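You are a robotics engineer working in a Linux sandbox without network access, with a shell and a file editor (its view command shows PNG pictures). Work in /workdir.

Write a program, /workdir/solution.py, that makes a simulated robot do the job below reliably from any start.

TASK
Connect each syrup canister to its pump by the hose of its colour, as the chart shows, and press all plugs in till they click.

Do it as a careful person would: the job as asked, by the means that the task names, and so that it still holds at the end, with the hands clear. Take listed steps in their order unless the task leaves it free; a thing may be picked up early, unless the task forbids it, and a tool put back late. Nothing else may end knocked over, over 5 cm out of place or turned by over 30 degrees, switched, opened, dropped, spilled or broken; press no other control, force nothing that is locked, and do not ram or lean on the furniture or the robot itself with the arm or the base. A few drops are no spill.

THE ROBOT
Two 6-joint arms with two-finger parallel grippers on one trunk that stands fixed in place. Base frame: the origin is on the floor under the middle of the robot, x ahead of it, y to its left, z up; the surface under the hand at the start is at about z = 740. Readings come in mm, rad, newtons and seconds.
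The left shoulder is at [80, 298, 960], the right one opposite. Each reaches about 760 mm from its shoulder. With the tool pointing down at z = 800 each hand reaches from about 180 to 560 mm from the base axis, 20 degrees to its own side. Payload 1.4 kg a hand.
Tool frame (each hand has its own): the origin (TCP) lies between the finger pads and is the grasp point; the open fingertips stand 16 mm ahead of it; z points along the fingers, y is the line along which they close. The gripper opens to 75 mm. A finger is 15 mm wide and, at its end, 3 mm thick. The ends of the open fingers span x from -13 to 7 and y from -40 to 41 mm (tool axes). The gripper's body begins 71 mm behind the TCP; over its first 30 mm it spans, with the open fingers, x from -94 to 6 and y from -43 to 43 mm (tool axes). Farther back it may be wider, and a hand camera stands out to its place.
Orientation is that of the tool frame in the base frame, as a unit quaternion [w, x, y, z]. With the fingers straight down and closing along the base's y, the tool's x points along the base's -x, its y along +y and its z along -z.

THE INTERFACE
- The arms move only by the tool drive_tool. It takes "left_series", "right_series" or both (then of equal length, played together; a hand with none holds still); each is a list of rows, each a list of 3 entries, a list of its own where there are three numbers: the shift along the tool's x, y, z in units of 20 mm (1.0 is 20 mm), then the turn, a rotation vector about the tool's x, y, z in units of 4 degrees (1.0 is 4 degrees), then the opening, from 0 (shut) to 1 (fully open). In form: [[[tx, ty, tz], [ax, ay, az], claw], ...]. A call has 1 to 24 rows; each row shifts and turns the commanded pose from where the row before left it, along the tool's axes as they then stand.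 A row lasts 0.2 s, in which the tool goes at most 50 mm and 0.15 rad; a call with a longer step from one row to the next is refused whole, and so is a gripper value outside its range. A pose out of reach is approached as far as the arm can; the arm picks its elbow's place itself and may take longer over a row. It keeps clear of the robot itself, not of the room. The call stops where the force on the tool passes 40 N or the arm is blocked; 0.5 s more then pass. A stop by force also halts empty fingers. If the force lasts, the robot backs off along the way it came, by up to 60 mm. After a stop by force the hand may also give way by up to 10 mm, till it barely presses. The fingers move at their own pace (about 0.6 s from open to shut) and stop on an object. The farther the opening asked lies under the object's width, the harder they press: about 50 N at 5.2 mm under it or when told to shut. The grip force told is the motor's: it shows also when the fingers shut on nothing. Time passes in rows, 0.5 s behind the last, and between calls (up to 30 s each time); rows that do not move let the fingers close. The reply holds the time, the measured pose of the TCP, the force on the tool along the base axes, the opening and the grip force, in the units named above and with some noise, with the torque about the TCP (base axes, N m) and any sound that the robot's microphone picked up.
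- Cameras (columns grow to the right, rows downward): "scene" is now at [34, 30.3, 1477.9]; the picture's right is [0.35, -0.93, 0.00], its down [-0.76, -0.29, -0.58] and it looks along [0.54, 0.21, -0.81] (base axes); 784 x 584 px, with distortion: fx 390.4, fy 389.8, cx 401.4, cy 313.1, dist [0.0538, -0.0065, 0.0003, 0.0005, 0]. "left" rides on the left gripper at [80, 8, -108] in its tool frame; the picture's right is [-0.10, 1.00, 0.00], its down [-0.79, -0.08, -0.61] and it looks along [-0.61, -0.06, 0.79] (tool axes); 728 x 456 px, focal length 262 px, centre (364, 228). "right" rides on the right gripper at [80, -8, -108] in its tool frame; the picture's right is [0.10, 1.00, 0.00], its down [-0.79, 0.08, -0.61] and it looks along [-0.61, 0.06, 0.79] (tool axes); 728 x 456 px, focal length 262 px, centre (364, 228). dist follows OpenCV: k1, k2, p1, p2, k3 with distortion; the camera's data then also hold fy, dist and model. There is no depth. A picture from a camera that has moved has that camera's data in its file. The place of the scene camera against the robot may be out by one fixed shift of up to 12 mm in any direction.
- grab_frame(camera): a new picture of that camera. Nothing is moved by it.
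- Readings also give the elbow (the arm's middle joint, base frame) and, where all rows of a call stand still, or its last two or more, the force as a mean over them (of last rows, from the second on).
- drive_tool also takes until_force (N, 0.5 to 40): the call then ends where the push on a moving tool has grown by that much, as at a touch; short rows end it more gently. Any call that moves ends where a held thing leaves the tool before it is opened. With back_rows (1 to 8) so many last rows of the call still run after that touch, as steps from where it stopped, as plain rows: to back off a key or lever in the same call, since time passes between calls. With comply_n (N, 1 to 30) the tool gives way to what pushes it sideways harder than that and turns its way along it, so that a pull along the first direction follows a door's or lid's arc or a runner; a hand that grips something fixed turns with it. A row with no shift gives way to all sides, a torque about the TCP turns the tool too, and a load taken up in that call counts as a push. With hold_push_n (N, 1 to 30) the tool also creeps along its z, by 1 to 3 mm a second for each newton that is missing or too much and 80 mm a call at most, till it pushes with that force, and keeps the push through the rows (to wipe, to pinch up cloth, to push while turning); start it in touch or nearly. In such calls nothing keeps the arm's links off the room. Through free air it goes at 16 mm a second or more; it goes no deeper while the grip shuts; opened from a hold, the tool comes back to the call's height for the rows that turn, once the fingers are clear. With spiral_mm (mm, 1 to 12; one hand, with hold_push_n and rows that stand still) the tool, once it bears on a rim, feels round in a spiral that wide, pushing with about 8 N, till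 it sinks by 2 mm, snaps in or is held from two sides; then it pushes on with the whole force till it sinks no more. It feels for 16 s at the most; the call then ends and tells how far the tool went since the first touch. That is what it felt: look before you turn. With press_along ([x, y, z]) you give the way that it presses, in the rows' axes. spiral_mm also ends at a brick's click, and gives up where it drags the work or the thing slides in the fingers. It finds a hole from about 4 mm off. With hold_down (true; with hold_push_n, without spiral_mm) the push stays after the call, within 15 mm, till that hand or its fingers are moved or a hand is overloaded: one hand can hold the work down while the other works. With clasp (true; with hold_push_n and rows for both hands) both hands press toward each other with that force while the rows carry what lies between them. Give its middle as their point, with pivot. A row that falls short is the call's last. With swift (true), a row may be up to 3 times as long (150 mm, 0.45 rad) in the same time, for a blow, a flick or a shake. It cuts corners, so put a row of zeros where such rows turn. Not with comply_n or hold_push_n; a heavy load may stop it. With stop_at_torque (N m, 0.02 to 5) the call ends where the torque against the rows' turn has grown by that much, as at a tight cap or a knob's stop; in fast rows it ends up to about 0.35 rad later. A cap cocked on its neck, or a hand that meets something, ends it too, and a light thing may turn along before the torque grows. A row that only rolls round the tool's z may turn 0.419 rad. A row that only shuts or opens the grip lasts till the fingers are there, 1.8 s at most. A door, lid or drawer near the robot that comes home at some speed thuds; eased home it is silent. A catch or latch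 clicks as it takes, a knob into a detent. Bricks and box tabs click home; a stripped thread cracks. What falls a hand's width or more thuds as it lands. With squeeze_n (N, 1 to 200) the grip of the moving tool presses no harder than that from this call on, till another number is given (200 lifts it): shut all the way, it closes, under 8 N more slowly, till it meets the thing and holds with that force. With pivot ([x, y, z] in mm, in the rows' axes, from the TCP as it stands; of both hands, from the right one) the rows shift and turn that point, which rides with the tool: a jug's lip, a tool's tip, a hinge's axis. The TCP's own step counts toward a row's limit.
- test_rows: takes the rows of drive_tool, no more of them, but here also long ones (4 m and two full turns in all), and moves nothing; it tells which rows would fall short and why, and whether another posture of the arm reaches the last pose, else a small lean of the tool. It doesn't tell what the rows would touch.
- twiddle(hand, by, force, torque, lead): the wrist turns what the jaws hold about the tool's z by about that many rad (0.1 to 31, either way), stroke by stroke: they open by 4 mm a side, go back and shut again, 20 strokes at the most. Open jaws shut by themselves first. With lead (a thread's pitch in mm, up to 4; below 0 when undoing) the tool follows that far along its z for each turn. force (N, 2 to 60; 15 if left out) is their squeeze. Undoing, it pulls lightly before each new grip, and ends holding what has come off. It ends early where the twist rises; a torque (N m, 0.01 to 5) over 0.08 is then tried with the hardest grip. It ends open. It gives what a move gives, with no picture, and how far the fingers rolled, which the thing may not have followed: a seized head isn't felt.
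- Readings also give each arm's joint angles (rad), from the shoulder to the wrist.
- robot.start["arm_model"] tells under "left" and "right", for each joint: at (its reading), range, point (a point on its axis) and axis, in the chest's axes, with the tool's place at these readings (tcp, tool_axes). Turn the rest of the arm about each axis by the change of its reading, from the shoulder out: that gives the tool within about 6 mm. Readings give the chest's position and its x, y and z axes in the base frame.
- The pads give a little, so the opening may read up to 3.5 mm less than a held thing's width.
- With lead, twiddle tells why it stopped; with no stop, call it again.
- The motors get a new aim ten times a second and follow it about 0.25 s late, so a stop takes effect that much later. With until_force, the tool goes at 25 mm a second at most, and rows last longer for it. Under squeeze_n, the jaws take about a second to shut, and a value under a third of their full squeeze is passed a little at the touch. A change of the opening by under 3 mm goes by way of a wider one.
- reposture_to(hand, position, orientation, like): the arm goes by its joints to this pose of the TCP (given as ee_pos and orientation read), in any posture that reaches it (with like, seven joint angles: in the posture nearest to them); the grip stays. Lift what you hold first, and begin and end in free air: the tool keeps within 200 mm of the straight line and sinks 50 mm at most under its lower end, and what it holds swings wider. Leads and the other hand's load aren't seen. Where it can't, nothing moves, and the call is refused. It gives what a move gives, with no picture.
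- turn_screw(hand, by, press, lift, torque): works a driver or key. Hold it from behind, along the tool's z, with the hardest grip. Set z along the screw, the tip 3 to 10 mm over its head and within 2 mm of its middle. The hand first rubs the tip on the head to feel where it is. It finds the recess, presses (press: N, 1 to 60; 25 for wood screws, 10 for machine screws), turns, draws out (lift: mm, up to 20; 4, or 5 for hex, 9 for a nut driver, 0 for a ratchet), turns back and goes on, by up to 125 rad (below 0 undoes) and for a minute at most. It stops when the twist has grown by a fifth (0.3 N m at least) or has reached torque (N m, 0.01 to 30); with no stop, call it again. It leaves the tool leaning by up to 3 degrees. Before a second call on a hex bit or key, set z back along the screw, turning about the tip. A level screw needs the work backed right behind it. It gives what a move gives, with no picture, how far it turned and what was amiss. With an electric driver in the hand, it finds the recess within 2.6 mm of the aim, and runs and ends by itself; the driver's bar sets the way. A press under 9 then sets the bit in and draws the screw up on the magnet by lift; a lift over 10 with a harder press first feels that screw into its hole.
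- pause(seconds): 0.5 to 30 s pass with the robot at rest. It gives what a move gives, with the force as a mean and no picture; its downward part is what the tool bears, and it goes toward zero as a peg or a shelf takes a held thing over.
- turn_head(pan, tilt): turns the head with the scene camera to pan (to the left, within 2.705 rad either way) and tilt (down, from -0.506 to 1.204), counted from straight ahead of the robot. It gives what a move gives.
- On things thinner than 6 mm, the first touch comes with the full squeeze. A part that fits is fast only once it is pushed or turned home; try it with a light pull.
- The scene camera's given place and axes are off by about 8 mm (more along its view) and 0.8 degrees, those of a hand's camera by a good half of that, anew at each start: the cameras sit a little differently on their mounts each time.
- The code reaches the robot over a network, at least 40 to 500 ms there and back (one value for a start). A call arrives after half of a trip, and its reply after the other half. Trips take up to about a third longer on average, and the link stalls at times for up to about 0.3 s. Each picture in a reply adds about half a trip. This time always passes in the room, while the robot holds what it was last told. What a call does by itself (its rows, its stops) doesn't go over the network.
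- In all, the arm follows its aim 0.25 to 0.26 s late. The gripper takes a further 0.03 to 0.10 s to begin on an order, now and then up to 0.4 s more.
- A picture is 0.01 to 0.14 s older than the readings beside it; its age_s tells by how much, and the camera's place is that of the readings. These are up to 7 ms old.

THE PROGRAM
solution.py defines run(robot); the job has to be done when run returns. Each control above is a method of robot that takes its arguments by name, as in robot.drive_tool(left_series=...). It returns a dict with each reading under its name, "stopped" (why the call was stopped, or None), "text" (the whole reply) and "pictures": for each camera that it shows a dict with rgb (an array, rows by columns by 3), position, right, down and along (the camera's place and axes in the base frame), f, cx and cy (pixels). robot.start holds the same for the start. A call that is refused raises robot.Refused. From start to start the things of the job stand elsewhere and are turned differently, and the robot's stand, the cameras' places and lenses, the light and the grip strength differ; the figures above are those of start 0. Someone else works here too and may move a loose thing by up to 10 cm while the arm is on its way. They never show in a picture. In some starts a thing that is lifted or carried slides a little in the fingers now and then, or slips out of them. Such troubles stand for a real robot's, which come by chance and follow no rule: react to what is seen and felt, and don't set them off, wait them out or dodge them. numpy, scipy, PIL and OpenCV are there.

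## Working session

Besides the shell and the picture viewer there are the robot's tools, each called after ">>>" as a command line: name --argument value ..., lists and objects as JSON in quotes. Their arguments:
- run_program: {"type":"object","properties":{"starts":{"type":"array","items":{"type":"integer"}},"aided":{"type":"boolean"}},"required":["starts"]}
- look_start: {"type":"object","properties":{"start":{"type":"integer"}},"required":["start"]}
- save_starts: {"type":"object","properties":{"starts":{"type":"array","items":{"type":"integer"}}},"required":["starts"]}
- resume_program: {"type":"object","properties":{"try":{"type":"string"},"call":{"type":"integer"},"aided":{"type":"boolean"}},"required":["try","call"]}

Start 0 reads:
clock: 0.0
left_ee_pos: [287.0, 271.6, 1012.7]
left_orientation: [-0.001, -0.001, 1.0, 0.001]
left_ft_force: [-1.6, 0.5, 0.3]
left_wrist_torque: [0.02, -0.01, -0.06]
left_opening: 75.1
left_grip_force: 0.1
left_joint angles: [0.106, 0.009, 0.0, 1.688, 1.447, 1.573, 0.106]
left_elbow: [81.7, 298.1, 1225.1]
right_ee_pos: [398.2, -302.0, 883.1]
right_orientation: [-0.001, 0.001, 1.0, -0.003]
right_ft_force: [-0.5, 0.8, -0.7]
right_wrist_torque: [-0.01, 0.03, 0.0]
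right_opening: 75.1
right_grip_force: 0.1
right_joint angles: [-0.003, 0.475, 0.0, 1.625, 1.044, 1.578, -0.002]
right_elbow: [199.9, -299.2, 1194.8]
chest position: [0.0, 0.1, 960.0]
chest axes: [[1.0, 0.0, 0.0], [0.0, 1.0, 0.0], [0.0, 0.0, 1.0]]
head pan, tilt: [0.363, 0.953]
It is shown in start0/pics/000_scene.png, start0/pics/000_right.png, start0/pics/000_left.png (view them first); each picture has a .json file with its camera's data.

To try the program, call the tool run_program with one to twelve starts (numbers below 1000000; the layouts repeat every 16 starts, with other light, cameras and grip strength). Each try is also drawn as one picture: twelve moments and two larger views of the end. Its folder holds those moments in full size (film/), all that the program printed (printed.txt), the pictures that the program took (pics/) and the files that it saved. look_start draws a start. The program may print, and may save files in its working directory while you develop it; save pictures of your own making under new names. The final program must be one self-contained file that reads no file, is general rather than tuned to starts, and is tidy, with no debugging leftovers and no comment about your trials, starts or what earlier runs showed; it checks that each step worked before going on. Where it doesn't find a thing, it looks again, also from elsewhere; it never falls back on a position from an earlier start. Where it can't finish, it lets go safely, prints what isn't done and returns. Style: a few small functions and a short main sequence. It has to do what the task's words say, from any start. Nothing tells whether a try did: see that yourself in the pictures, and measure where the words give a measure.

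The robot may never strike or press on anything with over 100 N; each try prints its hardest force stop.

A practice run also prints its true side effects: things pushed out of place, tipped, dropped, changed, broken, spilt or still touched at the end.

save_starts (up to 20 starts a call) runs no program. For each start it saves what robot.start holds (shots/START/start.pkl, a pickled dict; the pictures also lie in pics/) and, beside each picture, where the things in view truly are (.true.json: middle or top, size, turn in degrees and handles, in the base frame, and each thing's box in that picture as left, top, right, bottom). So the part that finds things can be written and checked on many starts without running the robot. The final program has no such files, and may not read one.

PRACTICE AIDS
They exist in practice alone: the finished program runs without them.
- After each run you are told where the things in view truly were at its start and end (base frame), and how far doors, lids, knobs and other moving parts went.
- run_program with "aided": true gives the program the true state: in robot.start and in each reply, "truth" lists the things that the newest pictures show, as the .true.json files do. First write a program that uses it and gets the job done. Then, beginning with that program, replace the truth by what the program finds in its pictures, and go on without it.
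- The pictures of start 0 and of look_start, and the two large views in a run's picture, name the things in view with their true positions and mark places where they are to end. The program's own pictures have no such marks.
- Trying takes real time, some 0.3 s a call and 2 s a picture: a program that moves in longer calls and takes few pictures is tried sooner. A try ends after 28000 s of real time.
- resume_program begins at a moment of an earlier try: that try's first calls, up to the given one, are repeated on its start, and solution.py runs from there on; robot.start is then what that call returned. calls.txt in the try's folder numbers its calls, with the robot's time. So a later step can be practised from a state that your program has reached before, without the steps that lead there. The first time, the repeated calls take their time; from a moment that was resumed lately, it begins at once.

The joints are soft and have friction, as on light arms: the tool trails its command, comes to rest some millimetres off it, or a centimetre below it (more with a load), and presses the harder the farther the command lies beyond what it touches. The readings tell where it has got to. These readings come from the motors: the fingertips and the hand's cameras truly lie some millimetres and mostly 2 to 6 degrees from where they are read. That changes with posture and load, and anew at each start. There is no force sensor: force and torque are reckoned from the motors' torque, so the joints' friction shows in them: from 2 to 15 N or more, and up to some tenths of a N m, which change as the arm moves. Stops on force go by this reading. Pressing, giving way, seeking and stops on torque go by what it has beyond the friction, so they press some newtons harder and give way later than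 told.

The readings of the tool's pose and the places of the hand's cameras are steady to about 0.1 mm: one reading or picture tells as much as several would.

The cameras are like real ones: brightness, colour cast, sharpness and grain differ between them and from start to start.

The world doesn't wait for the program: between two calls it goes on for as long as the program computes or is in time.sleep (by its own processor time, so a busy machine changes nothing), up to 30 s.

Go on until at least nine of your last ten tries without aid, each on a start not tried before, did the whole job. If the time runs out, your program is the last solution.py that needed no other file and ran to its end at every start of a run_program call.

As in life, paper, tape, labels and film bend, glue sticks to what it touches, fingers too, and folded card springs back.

```bash
cd /workdir && ls -laR . | head -50 && cat start0/pics/*.json && nproc && free -g && python3 -V
```

```text
.:
total 16
drwxr-xr-x  4 agent agent 4096 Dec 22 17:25 .
drwxr-xr-x 22 root  root  4096 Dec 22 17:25 ..
drwxr-xr-x  2 agent agent 4096 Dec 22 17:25 pics
drwxr-xr-x  3 agent agent 4096 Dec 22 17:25 start0

./pics:
total 8
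drwxr-xr-x 2 agent agent 4096 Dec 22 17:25 .
drwxr-xr-x 4 agent agent 4096 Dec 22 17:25 ..

./start0:
total 12
drwxr-xr-x 3 agent agent 4096 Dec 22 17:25 .
drwxr-xr-x 4 agent agent 4096 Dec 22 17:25 ..
drwxr-xr-x 2 agent agent 4096 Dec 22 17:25 pics

./start0/pics:
total 1348
drwxr-xr-x 2 agent agent   4096 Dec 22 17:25 .
drwxr-xr-x 3 agent agent   4096 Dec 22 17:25 ..
-rw-r--r-- 1 agent agent    195 Jan  1  1970 000_left.json
-rw-r--r-- 1 agent agent 410913 Jan  1  1970 000_left.png
-rw-r--r-- 1 agent agent    196 Jan  1  1970 000_right.json
-rw-r--r-- 1 agent agent 373926 Jan  1  1970 000_right.png
-rw-r--r-- 1 agent agent    271 Jan  1  1970 000_scene.json
-rw-r--r-- 1 agent agent 568494 Jan  1  1970 000_scene.png
{"position": [207.6, 279.6, 1120.5], "right": [0.0957, 0.9954, 0.0031], "down": [0.7877, -0.0776, 0.6111], "along": [0.6085, -0.056, -0.7915], "f": 262.0, "cx": 364.0, "cy": 228.0, "age_s": 0.03}{"position": [318.0, -309.2, 990.7], "right": [-0.0965, 0.9953, -0.0055], "down": [0.7876, 0.0798, 0.611], "along": [0.6087, 0.0547, -0.7916], "f": 262.0, "cx": 364.0, "cy": 228.0, "age_s": 0.032}{"position": [34.0, 30.3, 1477.9], "right": [0.3549, -0.9349, 0.0], "down": [-0.7619, -0.2892, -0.5795], "along": [0.5418, 0.2057, -0.815], "f": 390.4, "cx": 401.4, "cy": 313.1, "fy": 389.8, "dist": [0.0538, -0.0065, 0.0003, 0.0005, 0], "model": "radial", "age_s": 0.045}2
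               total        used        free      shared  buff/cache   available
Mem:               3           0           3           0           0           3
Swap:              0           0           0
Python 3.13.15
```

View /workdir/start0/pics/000_scene.png

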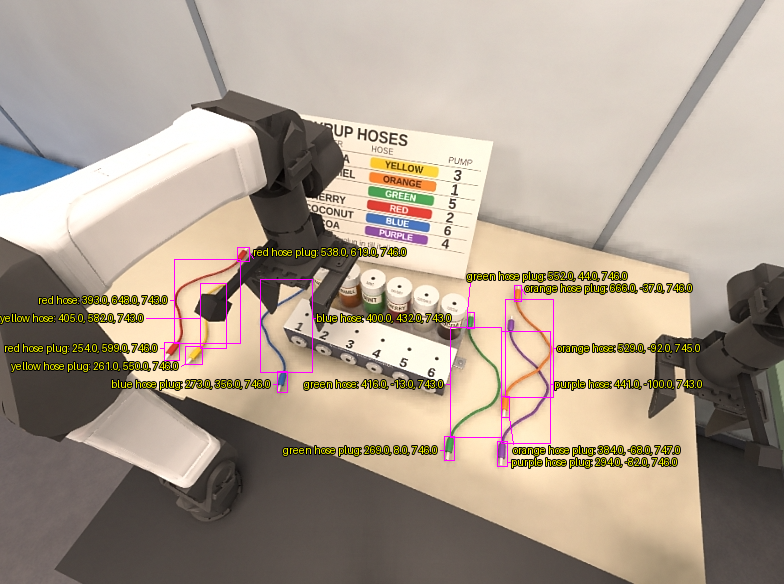

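View /workdir/start0/pics/000_right.png

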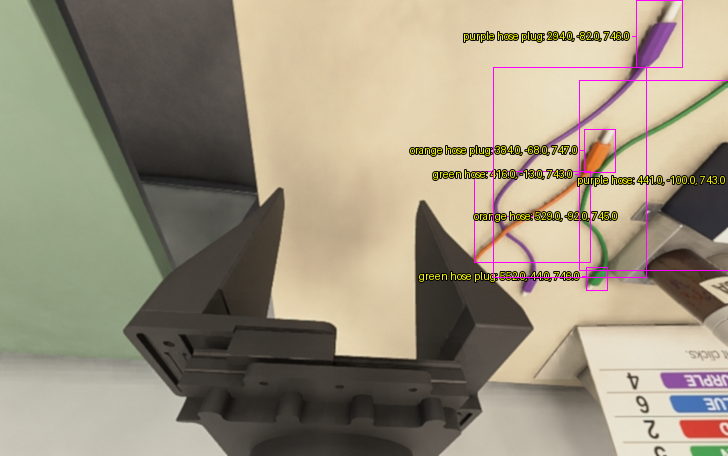

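View /workdir/start0/pics/000_left.png

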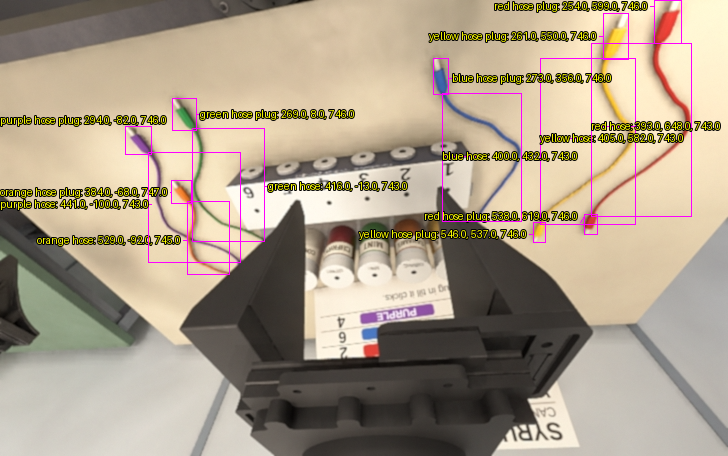

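>>> save_starts --starts '[0,1,2,3,4,5,6,7,8,9,10,11,12,13,14,15]'

```text
shots/0: start.pkl, pics/000_scene.true.json, pics/000_right.true.json, pics/000_left.true.json
shots/1: start.pkl, pics/000_scene.true.json, pics/000_right.true.json, pics/000_left.true.json
shots/2: start.pkl, pics/000_scene.true.json, pics/000_right.true.json, pics/000_left.true.json
shots/3: start.pkl, pics/000_scene.true.json, pics/000_right.true.json, pics/000_left.true.json
shots/4: start.pkl, pics/000_scene.true.json, pics/000_right.true.json, pics/000_left.true.json
shots/5: start.pkl, pics/000_scene.true.json, pics/000_right.true.json, pics/000_left.true.json
shots/6: start.pkl, pics/000_scene.true.json, pics/000_right.true.json, pics/000_left.true.json
shots/7: start.pkl, pics/000_scene.true.json, pics/000_right.true.json, pics/000_left.true.json
shots/8: start.pkl, pics/000_scene.true.json, pics/000_right.true.json, pics/000_left.true.json
shots/9: start.pkl, pics/000_scene.true.json, pics/000_right.true.json, pics/000_left.true.json
shots/10: start.pkl, pics/000_scene.true.json, pics/000_right.true.json, pics/000_left.true.json
shots/11: start.pkl, pics/000_scene.true.json, pics/000_right.true.json, pics/000_left.true.json
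shots/12: start.pkl, pics/000_scene.true.json, pics/000_right.true.json, pics/000_left.true.json
shots/13: start.pkl, pics/000_scene.true.json, pics/000_right.true.json, pics/000_left.true.json
shots/14: start.pkl, pics/000_scene.true.json, pics/000_right.true.json, pics/000_left.true.json
shots/15: start.pkl, pics/000_scene.true.json, pics/000_right.true.json, pics/000_left.true.json
```

```bash
cd /workdir && ls -R shots | head -40; cat shots/0/pics/*scene*.true.json; pip list 2>/dev/null
```

```text
shots:
0
1
10
11
12
13
14
15
2
3
4
5
6
7
8
9

shots/0:
pics
start.pkl

shots/0/pics:
000_left.json
000_left.png
000_left.true.json
000_right.json
000_right.png
000_right.true.json
000_scene.json
000_scene.png
000_scene.true.json

shots/1:
pics
start.pkl

shots/1/pics:
000_left.json
000_left.png
{"time_s": 0.0, "things": [{"name": "yellow hose", "centre": [405.0, 582.0, 743.0], "corners": [[280.0, 549.0, 746.0], [528.0, 538.0, 746.0], [528.0, 538.0, 746.0], [280.0, 549.0, 746.0]], "top_z": 746.0, "box": [200, 283, 226, 348]}, {"name": "yellow hose plug", "centre": [261.0, 550.0, 746.0], "size": [14.0, 14.0, 41.0], "yaw": -93.0, "tilt": 90, "foot_top_z": [737.0, 756.0], "box": [185, 346, 202, 364]}, {"name": "yellow hose plug", "centre": [546.0, 537.0, 746.0], "size": [14.0, 14.0, 41.0], "yaw": -93.0, "tilt": 90, "foot_top_z": [737.0, 756.0]}, {"name": "orange hose", "centre": [529.0, -92.0, 745.0], "corners": [[402.0, -66.0, 747.0], [402.0, -66.0, 747.0], [648.0, -40.0, 746.0], [648.0, -40.0, 746.0]], "top_z": 747.0, "box": [505, 299, 553, 397]}, {"name": "orange hose plug", "centre": [384.0, -68.0, 747.0], "size": [14.0, 14.0, 41.0], "yaw": -83.0, "tilt": 90, "foot_top_z": [738.0, 755.0], "box": [501, 396, 509, 417]}, {"name": "orange hose plug", "centre": [666.0, -37.0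, 746.0], "size": [14.0, 14.0, 41.0], "yaw": -83.0, "tilt": 90, "foot_top_z": [737.0, 756.0], "box": [514, 285, 521, 301]}, {"name": "green hose", "centre": [416.0, -13.0, 743.0], "corners": [[288.0, 11.0, 746.0], [288.0, 11.0, 746.0], [534.0, 42.0, 746.0], [534.0, 42.0, 746.0]], "top_z": 746.0, "box": [450, 327, 501, 437]}, {"name": "green hose plug", "centre": [269.0, 8.0, 746.0], "size": [14.0, 14.0, 41.0], "yaw": -83.0, "tilt": 90, "foot_top_z": [737.0, 756.0], "box": [444, 436, 454, 460]}, {"name": "green hose plug", "centre": [552.0, 44.0, 746.0], "size": [14.0, 14.0, 41.0], "yaw": -83.0, "tilt": 90, "foot_top_z": [737.0, 756.0], "box": [467, 312, 474, 328]}, {"name": "red hose", "centre": [393.0, 648.0, 743.0], "corners": [[272.0, 600.0, 746.0], [272.0, 600.0, 746.0], [520.0, 617.0, 746.0], [520.0, 617.0, 746.0]], "top_z": 746.0, "box": [174, 259, 240, 343]}, {"name": "red hose plug", "centre": [254.0, 599.0, 746.0], "size": [14.0, 14.0, 41.0], "yaw": -86.0, "tilt": 90, "foot_top_z": [737.0, 756.0], "box": [164, 342, 179, 360]}, {"name": "red hose plug", "centre": [538.0, 619.0, 746.0], "size": [14.0, 14.0, 41.0], "yaw": -86.0, "tilt": 90, "foot_top_z": [737.0, 756.0], "box": [237, 247, 249, 261]}, {"name": "blue hose", "centre": [400.0, 432.0, 743.0], "corners": [[291.0, 361.0, 746.0], [291.0, 361.0, 746.0], [530.0, 428.0, 746.0], [530.0, 428.0, 746.0]], "top_z": 746.0, "box": [260, 279, 312, 372]}, {"name": "blue hose plug", "centre": [273.0, 356.0, 746.0], "size": [14.0, 14.0, 41.0], "yaw": -74.0, "tilt": 90, "foot_top_z": [737.0, 756.0], "box": [277, 371, 287, 392]}, {"name": "purple hose", "centre": [441.0, -100.0, 743.0], "corners": [[313.0, -79.0, 746.0], [313.0, -79.0, 746.0], [558.0, -44.0, 746.0], [558.0, -44.0, 746.0]], "top_z": 746.0, "box": [501, 331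, 550, 443]}, {"name": "purple hose plug", "centre": [294.0, -82.0, 746.0], "size": [14.0, 14.0, 41.0], "yaw": -82.0, "tilt": 90, "foot_top_z": [737.0, 756.0], "box": [497, 441, 507, 466]}]}
```

View /tmp/m0.png

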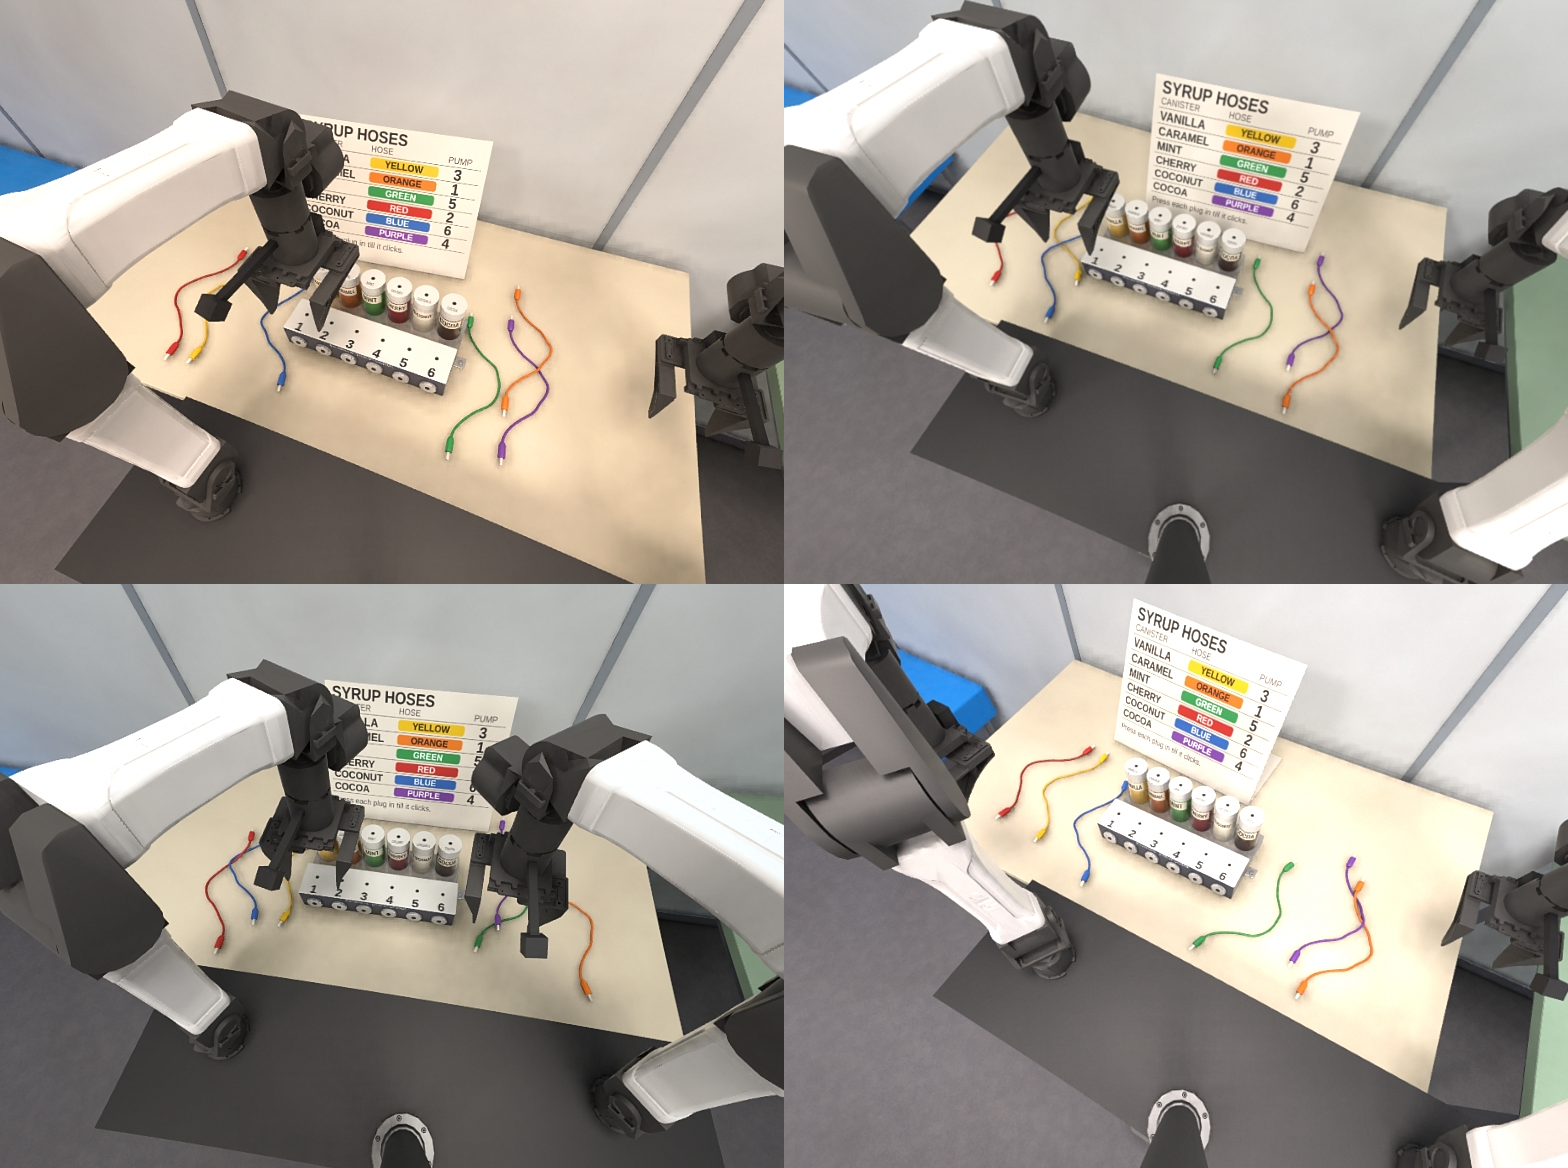

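View /tmp/m1.png

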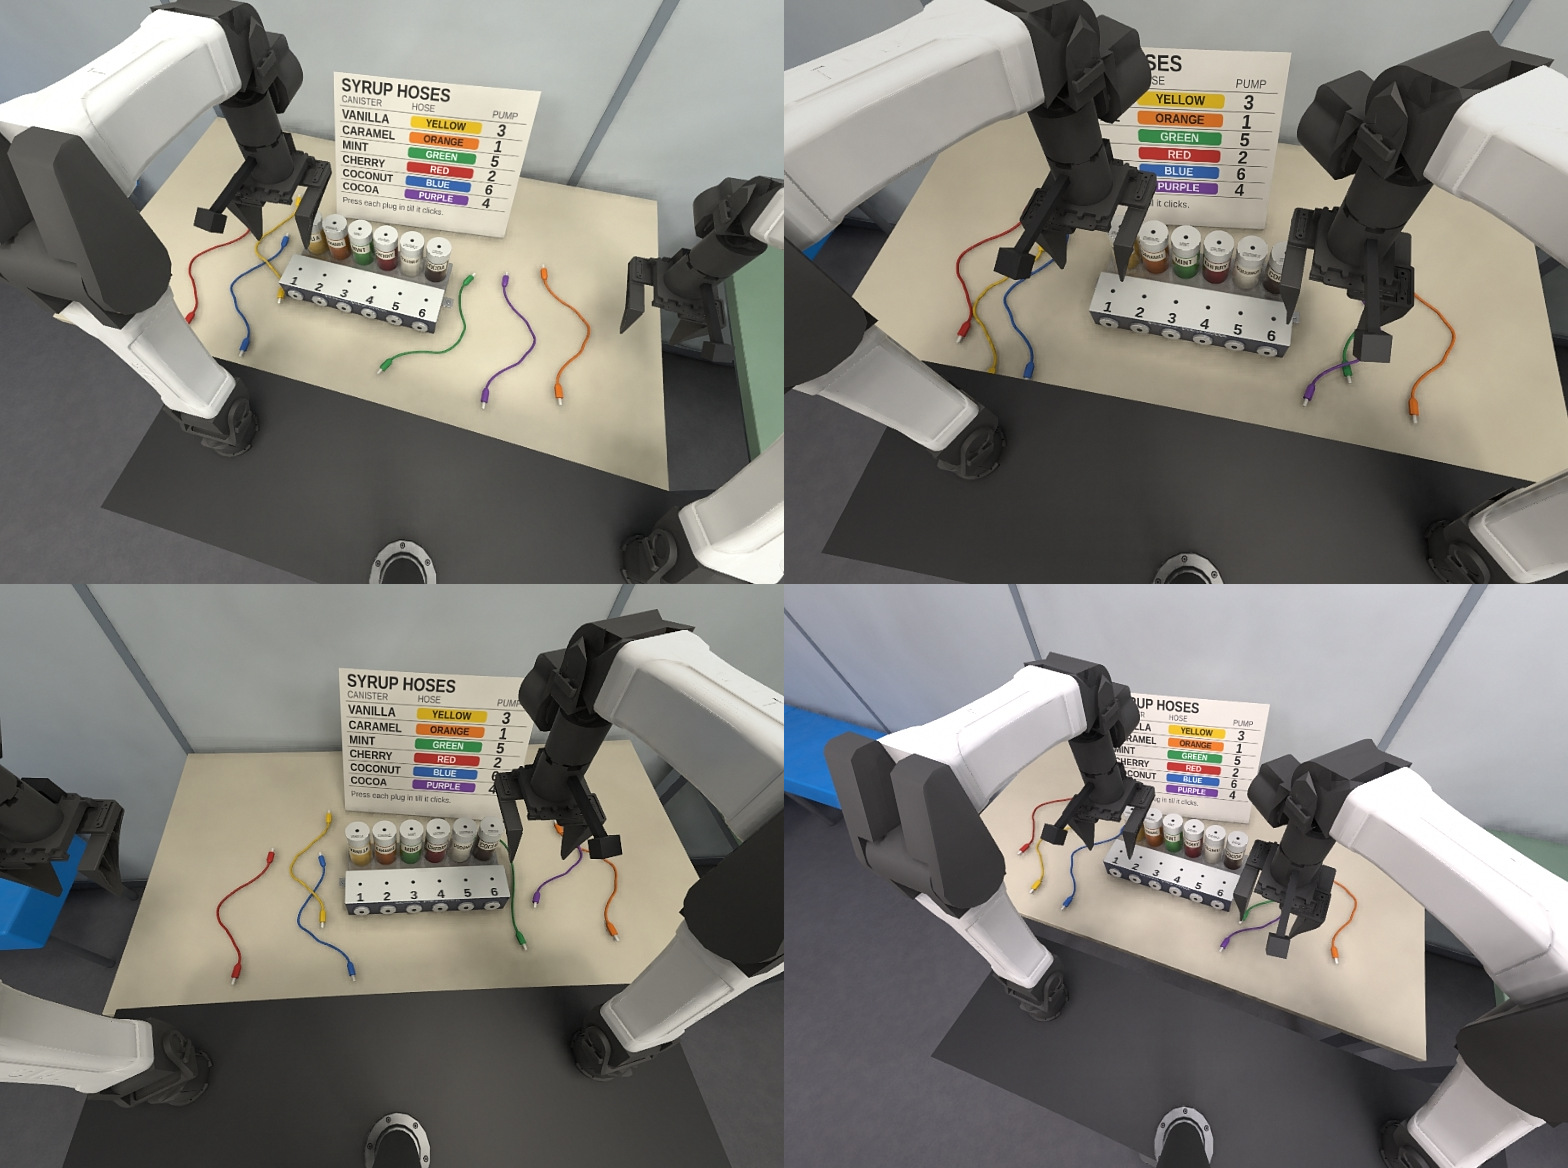

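View /tmp/m2.png

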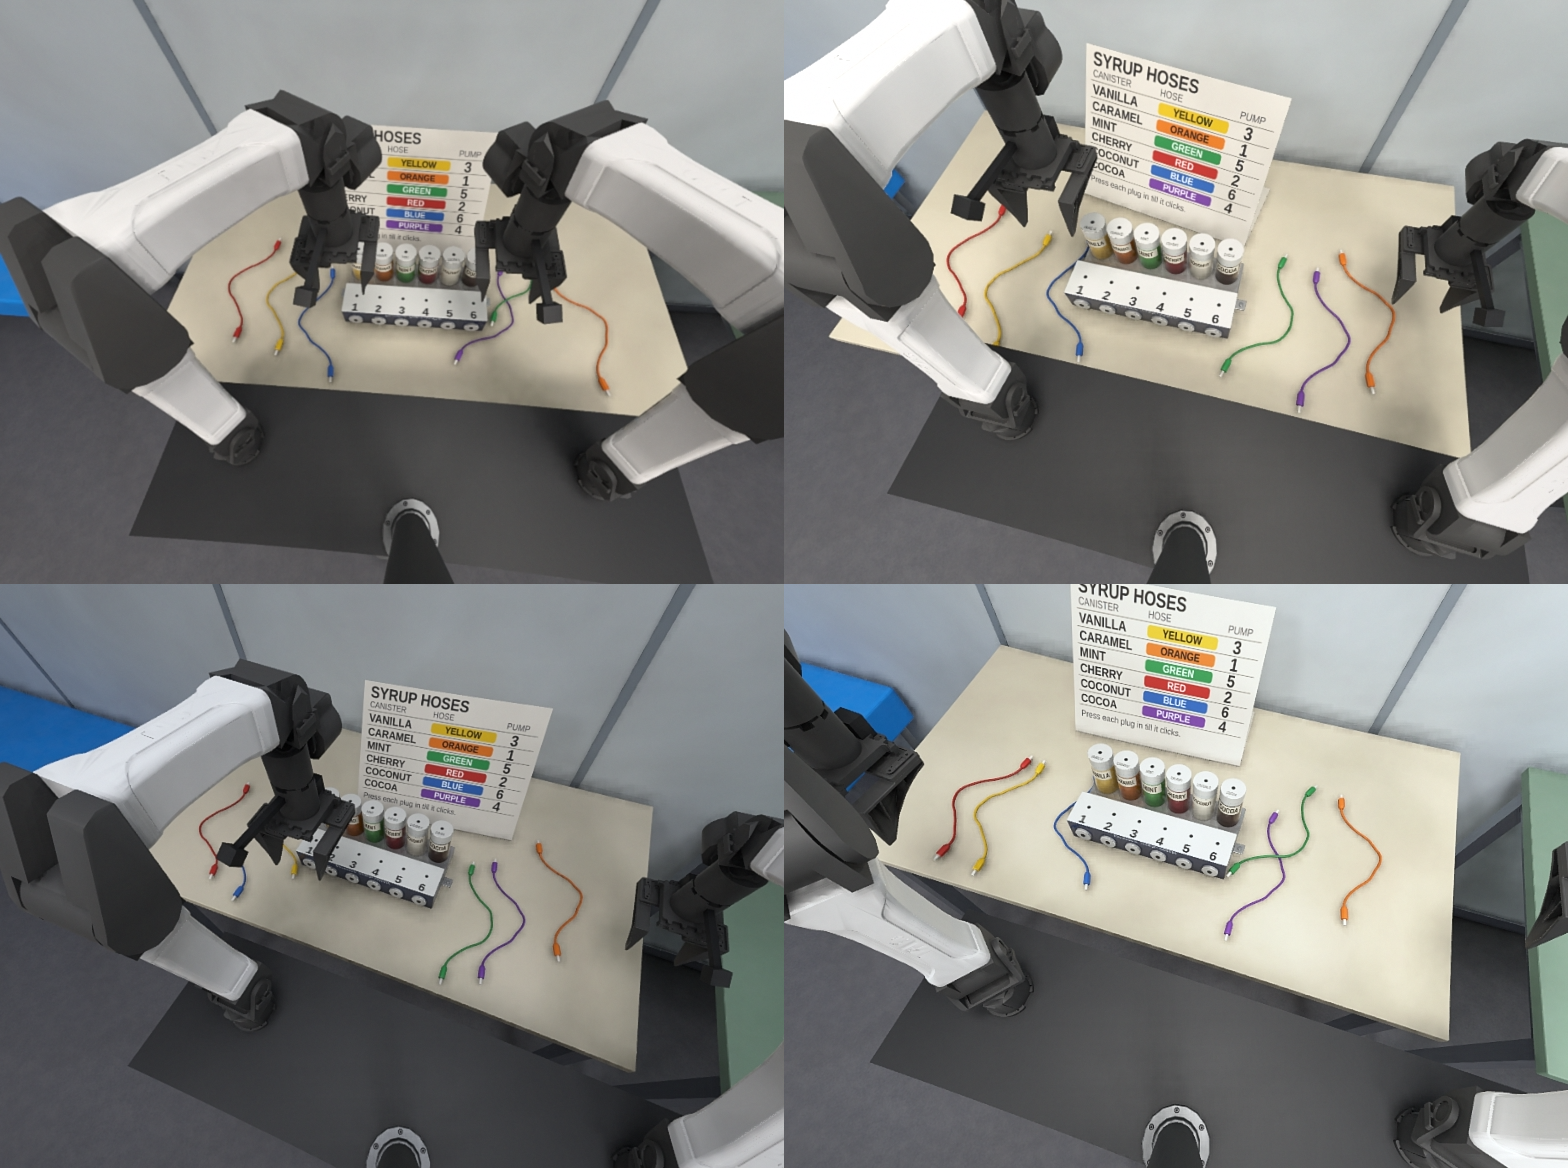

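View /tmp/m3.png

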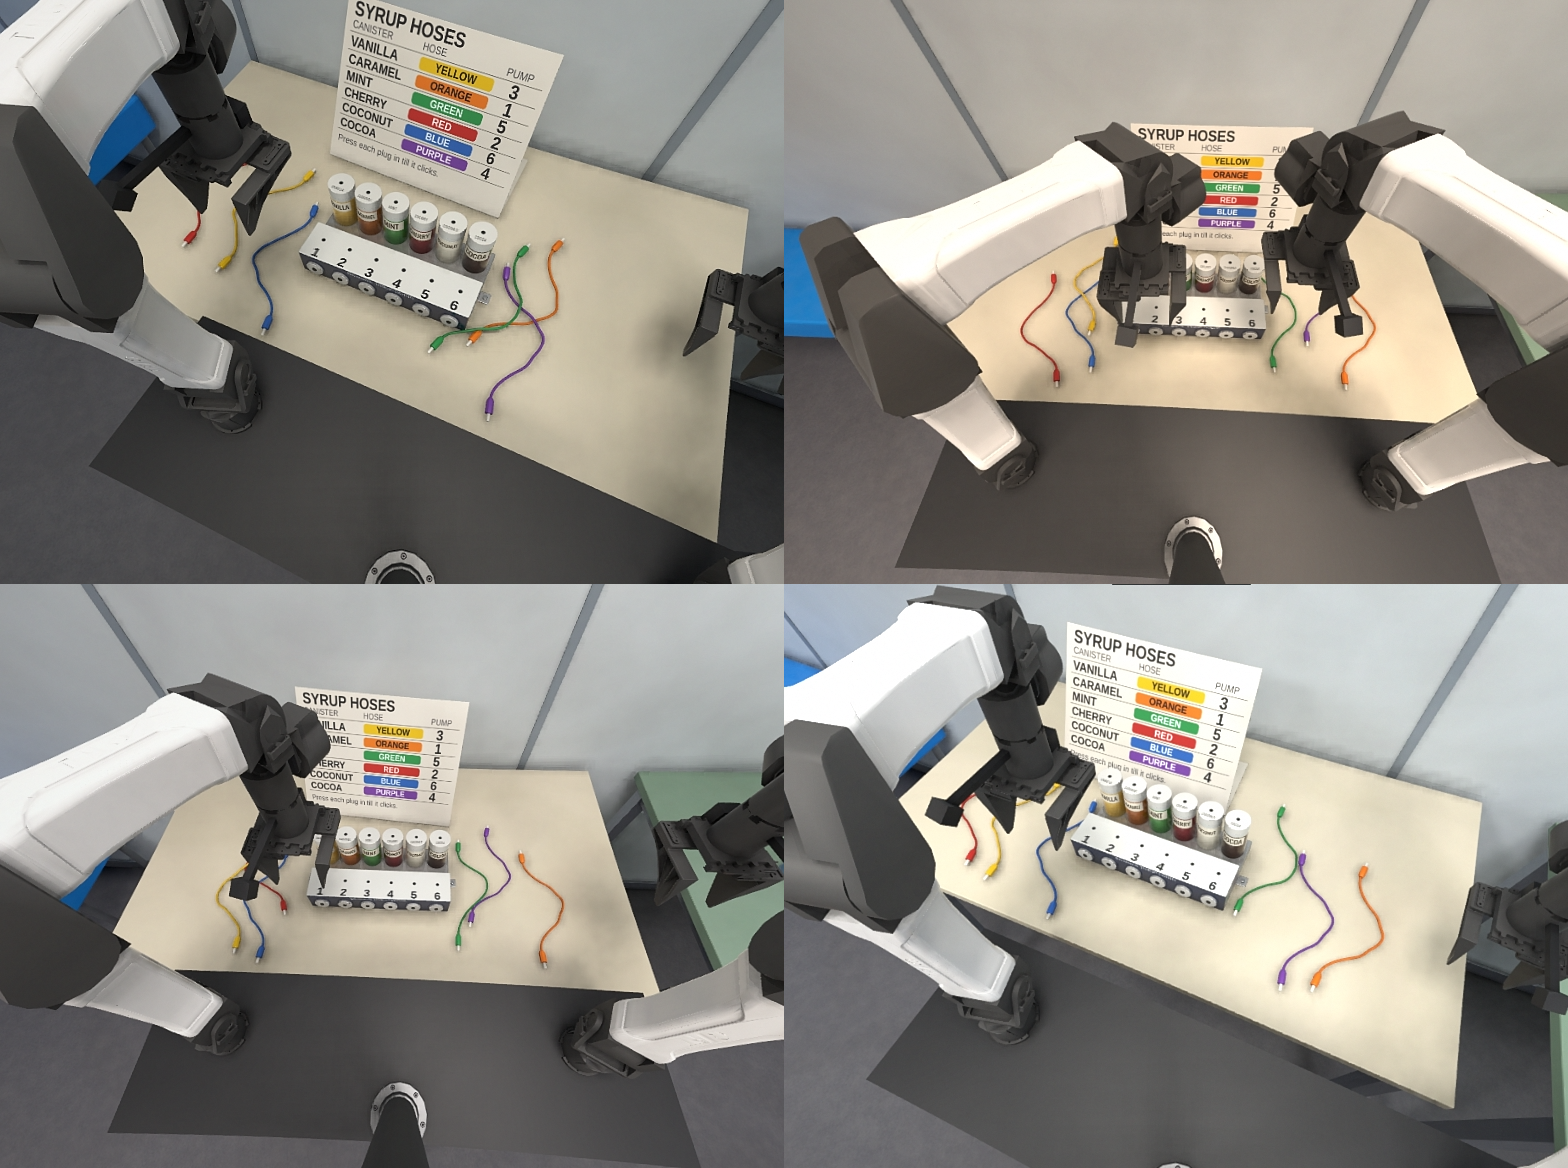

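```bash
cd /workdir && python3 -c "
import json,pickle,numpy as np
for s in range(16):
    d=pickle.load(open(f'shots/{s}/start.pkl','rb'))
    print('==',s,'L',d['left_ee_pos'],'R',d['right_ee_pos'],d['head pan, tilt'],d['chest position'],d['pictures']['scene']['rgb'].shape,d['pictures']['scene']['f'],d['pictures']['left']['rgb'].shape,d['pictures']['left']['f'],d['pictures']['right']['f'])
    T={}
    for c in ['scene','left','right']:
        for t in json.load(open(f'shots/{s}/pics/000_{c}.true.json'))['things']:
            if 'plug' in t['name'] : T[(t['name'],tuple(t['centre']))]=t
            elif 'hose' not in t['name']: print(t)
    for col in ['red','yellow','blue','green','purple','orange']:
        print('  ',col,[(tuple(int(x) for x in k[1]),int(t['yaw'])) for k,t in T.items() if k[0].startswith(col)])
"
```

```text
== 0 L [287.0, 271.6, 1012.7] R [398.2, -302.0, 883.1] [0.363, 0.953] [0.0, 0.1, 960.0] (584, 784, 3) 390.4 (456, 728, 3) 262.0 262.0
   red [((254, 599, 746), -86), ((538, 619, 746), -86)]
   yellow [((261, 550, 746), -93), ((546, 537, 746), -93)]
   blue [((273, 356, 746), -74)]
   green [((269, 8, 746), -83), ((552, 44, 746), -83)]
   purple [((294, -82, 746), -82)]
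   orange [((384, -68, 747), -83), ((666, -37, 746), -83)]
== 1 L [278.7, 311.6, 1012.5] R [398.2, -301.3, 883.1] [0.349, 1.131] [0.2, -0.1, 959.9] (584, 784, 3) 344.4 (456, 728, 3) 262.0 262.0
   red [((275, 581, 746), -85), ((559, 605, 746), -85)]
   yellow [((344, 405, 746), -72)]
   blue [((235, 418, 746), -85)]
   green [((254, 28, 746), -92), ((539, 16, 746), -92)]
   purple [((316, -115, 746), -93), ((601, -128, 746), -92)]
   orange [((227, -126, 746), -89), ((512, -123, 747), -90)]
== 2 L [281.8, 182.7, 1013.7] R [256.3, -93.8, 1012.1] [0.157, 1.079] [-0.1, -0.1, 960.0] (584, 784, 3) 354.4 (456, 728, 3) 262.0 262.0
   red [((236, 441, 746), -88), ((530, 475, 748), -72)]
   yellow [((318, 324, 746), -104)]
   blue [((312, 389, 747), -78), ((579, 407, 746), -94)]
   green [((325, -110, 746), -105), ((602, -180, 746), -104)]
   purple [((381, -151, 752), -89)]
   orange [((259, -332, 746), -70), ((527, -235, 746), -70)]
== 3 L [158.4, 542.8, 1012.7] R [397.8, -298.2, 883.3] [0.499, 1.14] [0.1, -0.0, 960.1] (584, 784, 3) 355.5 (456, 728, 3) 262.0 262.0
   red [((299, 686, 746), -102), ((578, 628, 746), -102)]
   yellow [((291, 569, 746), -88), ((575, 578, 746), -88)]
   blue [((248, 409, 746), -76), ((525, 478, 746), -76)]
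   green [((235, 116, 746), -110), ((502, 16, 746), -110)]
   purple []
   orange [((248, -105, 746), -97), ((528, -136, 748), -94)]
== 4 L [333.0, 302.1, 1013.0] R [398.5, -301.9, 883.0] [0.295, 1.072] [-0.1, 0.2, 960.1] (584, 784, 3) 364.0 (456, 728, 3) 262.0 262.0
   red [((245, 564, 746), -92), ((530, 554, 746), -92)]
   yellow [((357, 402, 747), -75), ((633, 477, 746), -75)]
   blue [((222, 421, 746), -83), ((505, 456, 746), -83)]
   green [((261, 128, 746), -116), ((517, 3, 746), -116)]
   purple []
   orange [((302, -214, 746), -78), ((581, -156, 746), -78)]
== 5 L [280.7, 181.5, 1012.7] R [256.9, -93.0, 1012.6] [0.185, 1.127] [-0.2, 0.1, 960.0] (584, 784, 3) 422.4 (456, 728, 3) 262.0 262.0
   red [((250, 465, 746), -93), ((535, 447, 746), -93)]
   yellow [((176, 386, 746), -90), ((462, 389, 746), -90)]
   blue [((198, 325, 746), -85), ((482, 352, 746), -85)]
   green [((306, -211, 746), -76), ((582, -141, 746), -76)]
   purple []
   orange [((261, -316, 746), -88), ((545, -305, 746), -88)]
== 6 L [296.1, 410.9, 1011.5] R [325.7, -223.7, 1012.5] [-0.054, 1.086] [0.0, 0.0, 959.9] (584, 784, 3) 351.6 (456, 728, 3) 262.0 262.0
   red [((241, 311, 746), -97), ((524, 276, 746), -97)]
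   yellow [((352, 146, 747), -88), ((636, 146, 746), -90)]
   blue [((233, 81, 746), -75), ((508, 157, 746), -74)]
   green [((283, -275, 747), -76)]
   purple [((377, -326, 746), -112)]
   orange [((295, -468, 746), -81), ((577, -424, 746), -81)]
== 7 L [317.1, 277.8, 1012.4] R [270.2, -28.4, 1011.5] [0.344, 1.037] [0.0, -0.1, 959.7] (584, 784, 3) 322.2 (456, 728, 3) 262.0 262.0
   red [((401, 644, 746), -100), ((682, 597, 746), -100)]
   yellow [((306, 545, 746), -92), ((591, 535, 746), -92)]
   blue [((290, 443, 746), -96)]
   green [((408, 10, 747), -103), ((685, -55, 746), -103)]
   purple [((321, 34, 746), -103)]
   orange [((387, -213, 746), -72), ((659, -127, 746), -72)]
== 8 L [300.1, 146.4, 1012.7] R [304.5, -137.0, 1012.4] [0.089, 1.098] [-0.1, 0.1, 960.2] (584, 784, 3) 320.6 (456, 728, 3) 262.0 262.0
   red [((304, 447, 746), -96), ((588, 419, 746), -96)]
   yellow [((280, 338, 746), -96), ((563, 308, 746), -96)]
   blue [((224, 202, 746), -81), ((505, 248, 746), -81)]
   green [((395, -179, 747), -101), ((671, -233, 746), -101)]
   purple []
   orange [((245, -412, 746), -74), ((519, -334, 746), -74)]
== 9 L [326.2, 301.4, 1012.6] R [398.4, -301.8, 883.4] [0.246, 1.141] [0.2, 0.1, 960.0] (584, 784, 3) 371.1 (456, 728, 3) 262.0 262.0
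   red [((234, 558, 746), -83), ((517, 594, 746), -83)]
   yellow [((175, 456, 746), -90), ((460, 456, 746), -90)]
   blue [((212, 285, 746), -74), ((486, 363, 746), -74)]
   green [((248, -7, 746), -106), ((522, -86, 746), -106)]
   purple []
   orange [((285, -282, 746), -76), ((561, -212, 746), -76)]
== 10 L [265.4, 293.2, 1012.3] R [397.7, -301.6, 883.4] [0.377, 1.059] [-0.0, 0.0, 960.0] (584, 784, 3) 362.2 (456, 728, 3) 262.0 262.0
   red [((312, 624, 746), -73), ((584, 707, 746), -73)]
   yellow [((384, 444, 746), -70)]
   blue [((280, 536, 746), -89)]
   green [((268, 26, 746), -87), ((553, 43, 746), -87)]
   purple [((299, -49, 746), -82), ((581, -7, 746), -82)]
   orange [((408, -186, 746), -72), ((678, -96, 746), -72)]
== 11 L [194.2, 527.2, 1013.6] R [304.8, -384.9, 1006.8] [0.316, 1.14] [-0.2, -0.0, 960.0] (584, 784, 3) 384.3 (456, 728, 3) 262.0 262.0
   red [((283, 627, 746), -100), ((564, 578, 746), -100)]
   yellow [((275, 540, 746), -90), ((560, 540, 746), -90)]
   blue [((316, 316, 746), -71), ((585, 410, 746), -72)]
   green [((436, 36, 747), -113), ((698, -83, 746), -116)]
   purple []
   orange [((405, -201, 746), -80), ((686, -153, 746), -80)]
== 12 L [263.3, 389.9, 1012.2] R [398.2, -301.4, 883.2] [0.426, 1.114] [0.0, -0.0, 959.9] (584, 784, 3) 418.5 (456, 728, 3) 262.0 262.0
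   red [((324, 637, 746), -90), ((609, 636, 746), -90)]
   yellow [((301, 540, 746), -98), ((583, 501, 746), -98)]
   blue [((220, 390, 746), -79), ((500, 443, 746), -79)]
   green [((312, 87, 746), -108), ((582, -1, 746), -108)]
   purple []
   orange [((353, 28, 746), -108), ((624, -61, 746), -108)]
== 13 L [260.4, 83.4, 1013.1] R [297.6, -154.9, 1013.9] [0.056, 1.075] [-0.1, -0.0, 959.9] (584, 784, 3) 325.9 (456, 728, 3) 262.0 262.0
   red [((240, 319, 746), -75), ((515, 394, 746), -75)]
   yellow [((369, 266, 747), -96), ((654, 246, 746), -93)]
   blue [((277, 247, 746), -87)]
   green [((297, -174, 746), -86), ((581, -153, 746), -86)]
   purple [((367, -259, 746), -94)]
   orange [((267, -329, 746), -94), ((559, -396, 746), -115)]
== 14 L [282.1, 179.2, 1012.4] R [275.8, -442.1, 1010.1] [0.065, 1.093] [-0.1, -0.0, 960.1] (584, 784, 3) 310.3 (456, 728, 3) 262.0 262.0
   red [((351, 309, 746), -69)]
   yellow [((250, 398, 746), -89), ((534, 413, 751), -88)]
   blue [((229, 338, 746), -92), ((521, 340, 747), -84)]
   green [((279, -124, 746), -92), ((564, -133, 746), -92)]
   purple [((341, -157, 746), -102)]
   orange [((249, -317, 746), -87), ((534, -304, 746), -87)]
== 15 L [275.7, 362.5, 1012.5] R [397.5, -301.7, 882.7] [0.398, 1.054] [0.1, 0.1, 960.2] (584, 784, 3) 403.9 (456, 728, 3) 262.0 262.0
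   red [((313, 639, 746), -76), ((590, 706, 746), -76)]
   yellow [((299, 578, 746), -88)]
   blue [((272, 414, 746), -77), ((550, 476, 746), -77)]
   green [((429, 74, 746), -91), ((714, 67, 746), -91)]
   purple [((318, -51, 746), -82)]
   orange [((339, -108, 746), -97), ((622, -141, 746), -97)]
```

```bash
cd /workdir && python3 -c "
import cv2, numpy as np
a=cv2.imread('shots/12/pics/000_scene.png')[150:370,280:580]
a=cv2.resize(a,None,fx=4,fy=4,interpolation=cv2.INTER_CUBIC)
cv2.imwrite('/tmp/a.png',a)
ims=[cv2.imread(f'shots/{s}/pics/000_{c}.png') for s,c in [(2,'left'),(2,'right'),(13,'left'),(7,'right')]]
cv2.imwrite('/tmp/b.png',np.vstack([np.hstack(ims[:2]),np.hstack(ims[2:])]))
"
```

```text
(no output)
```

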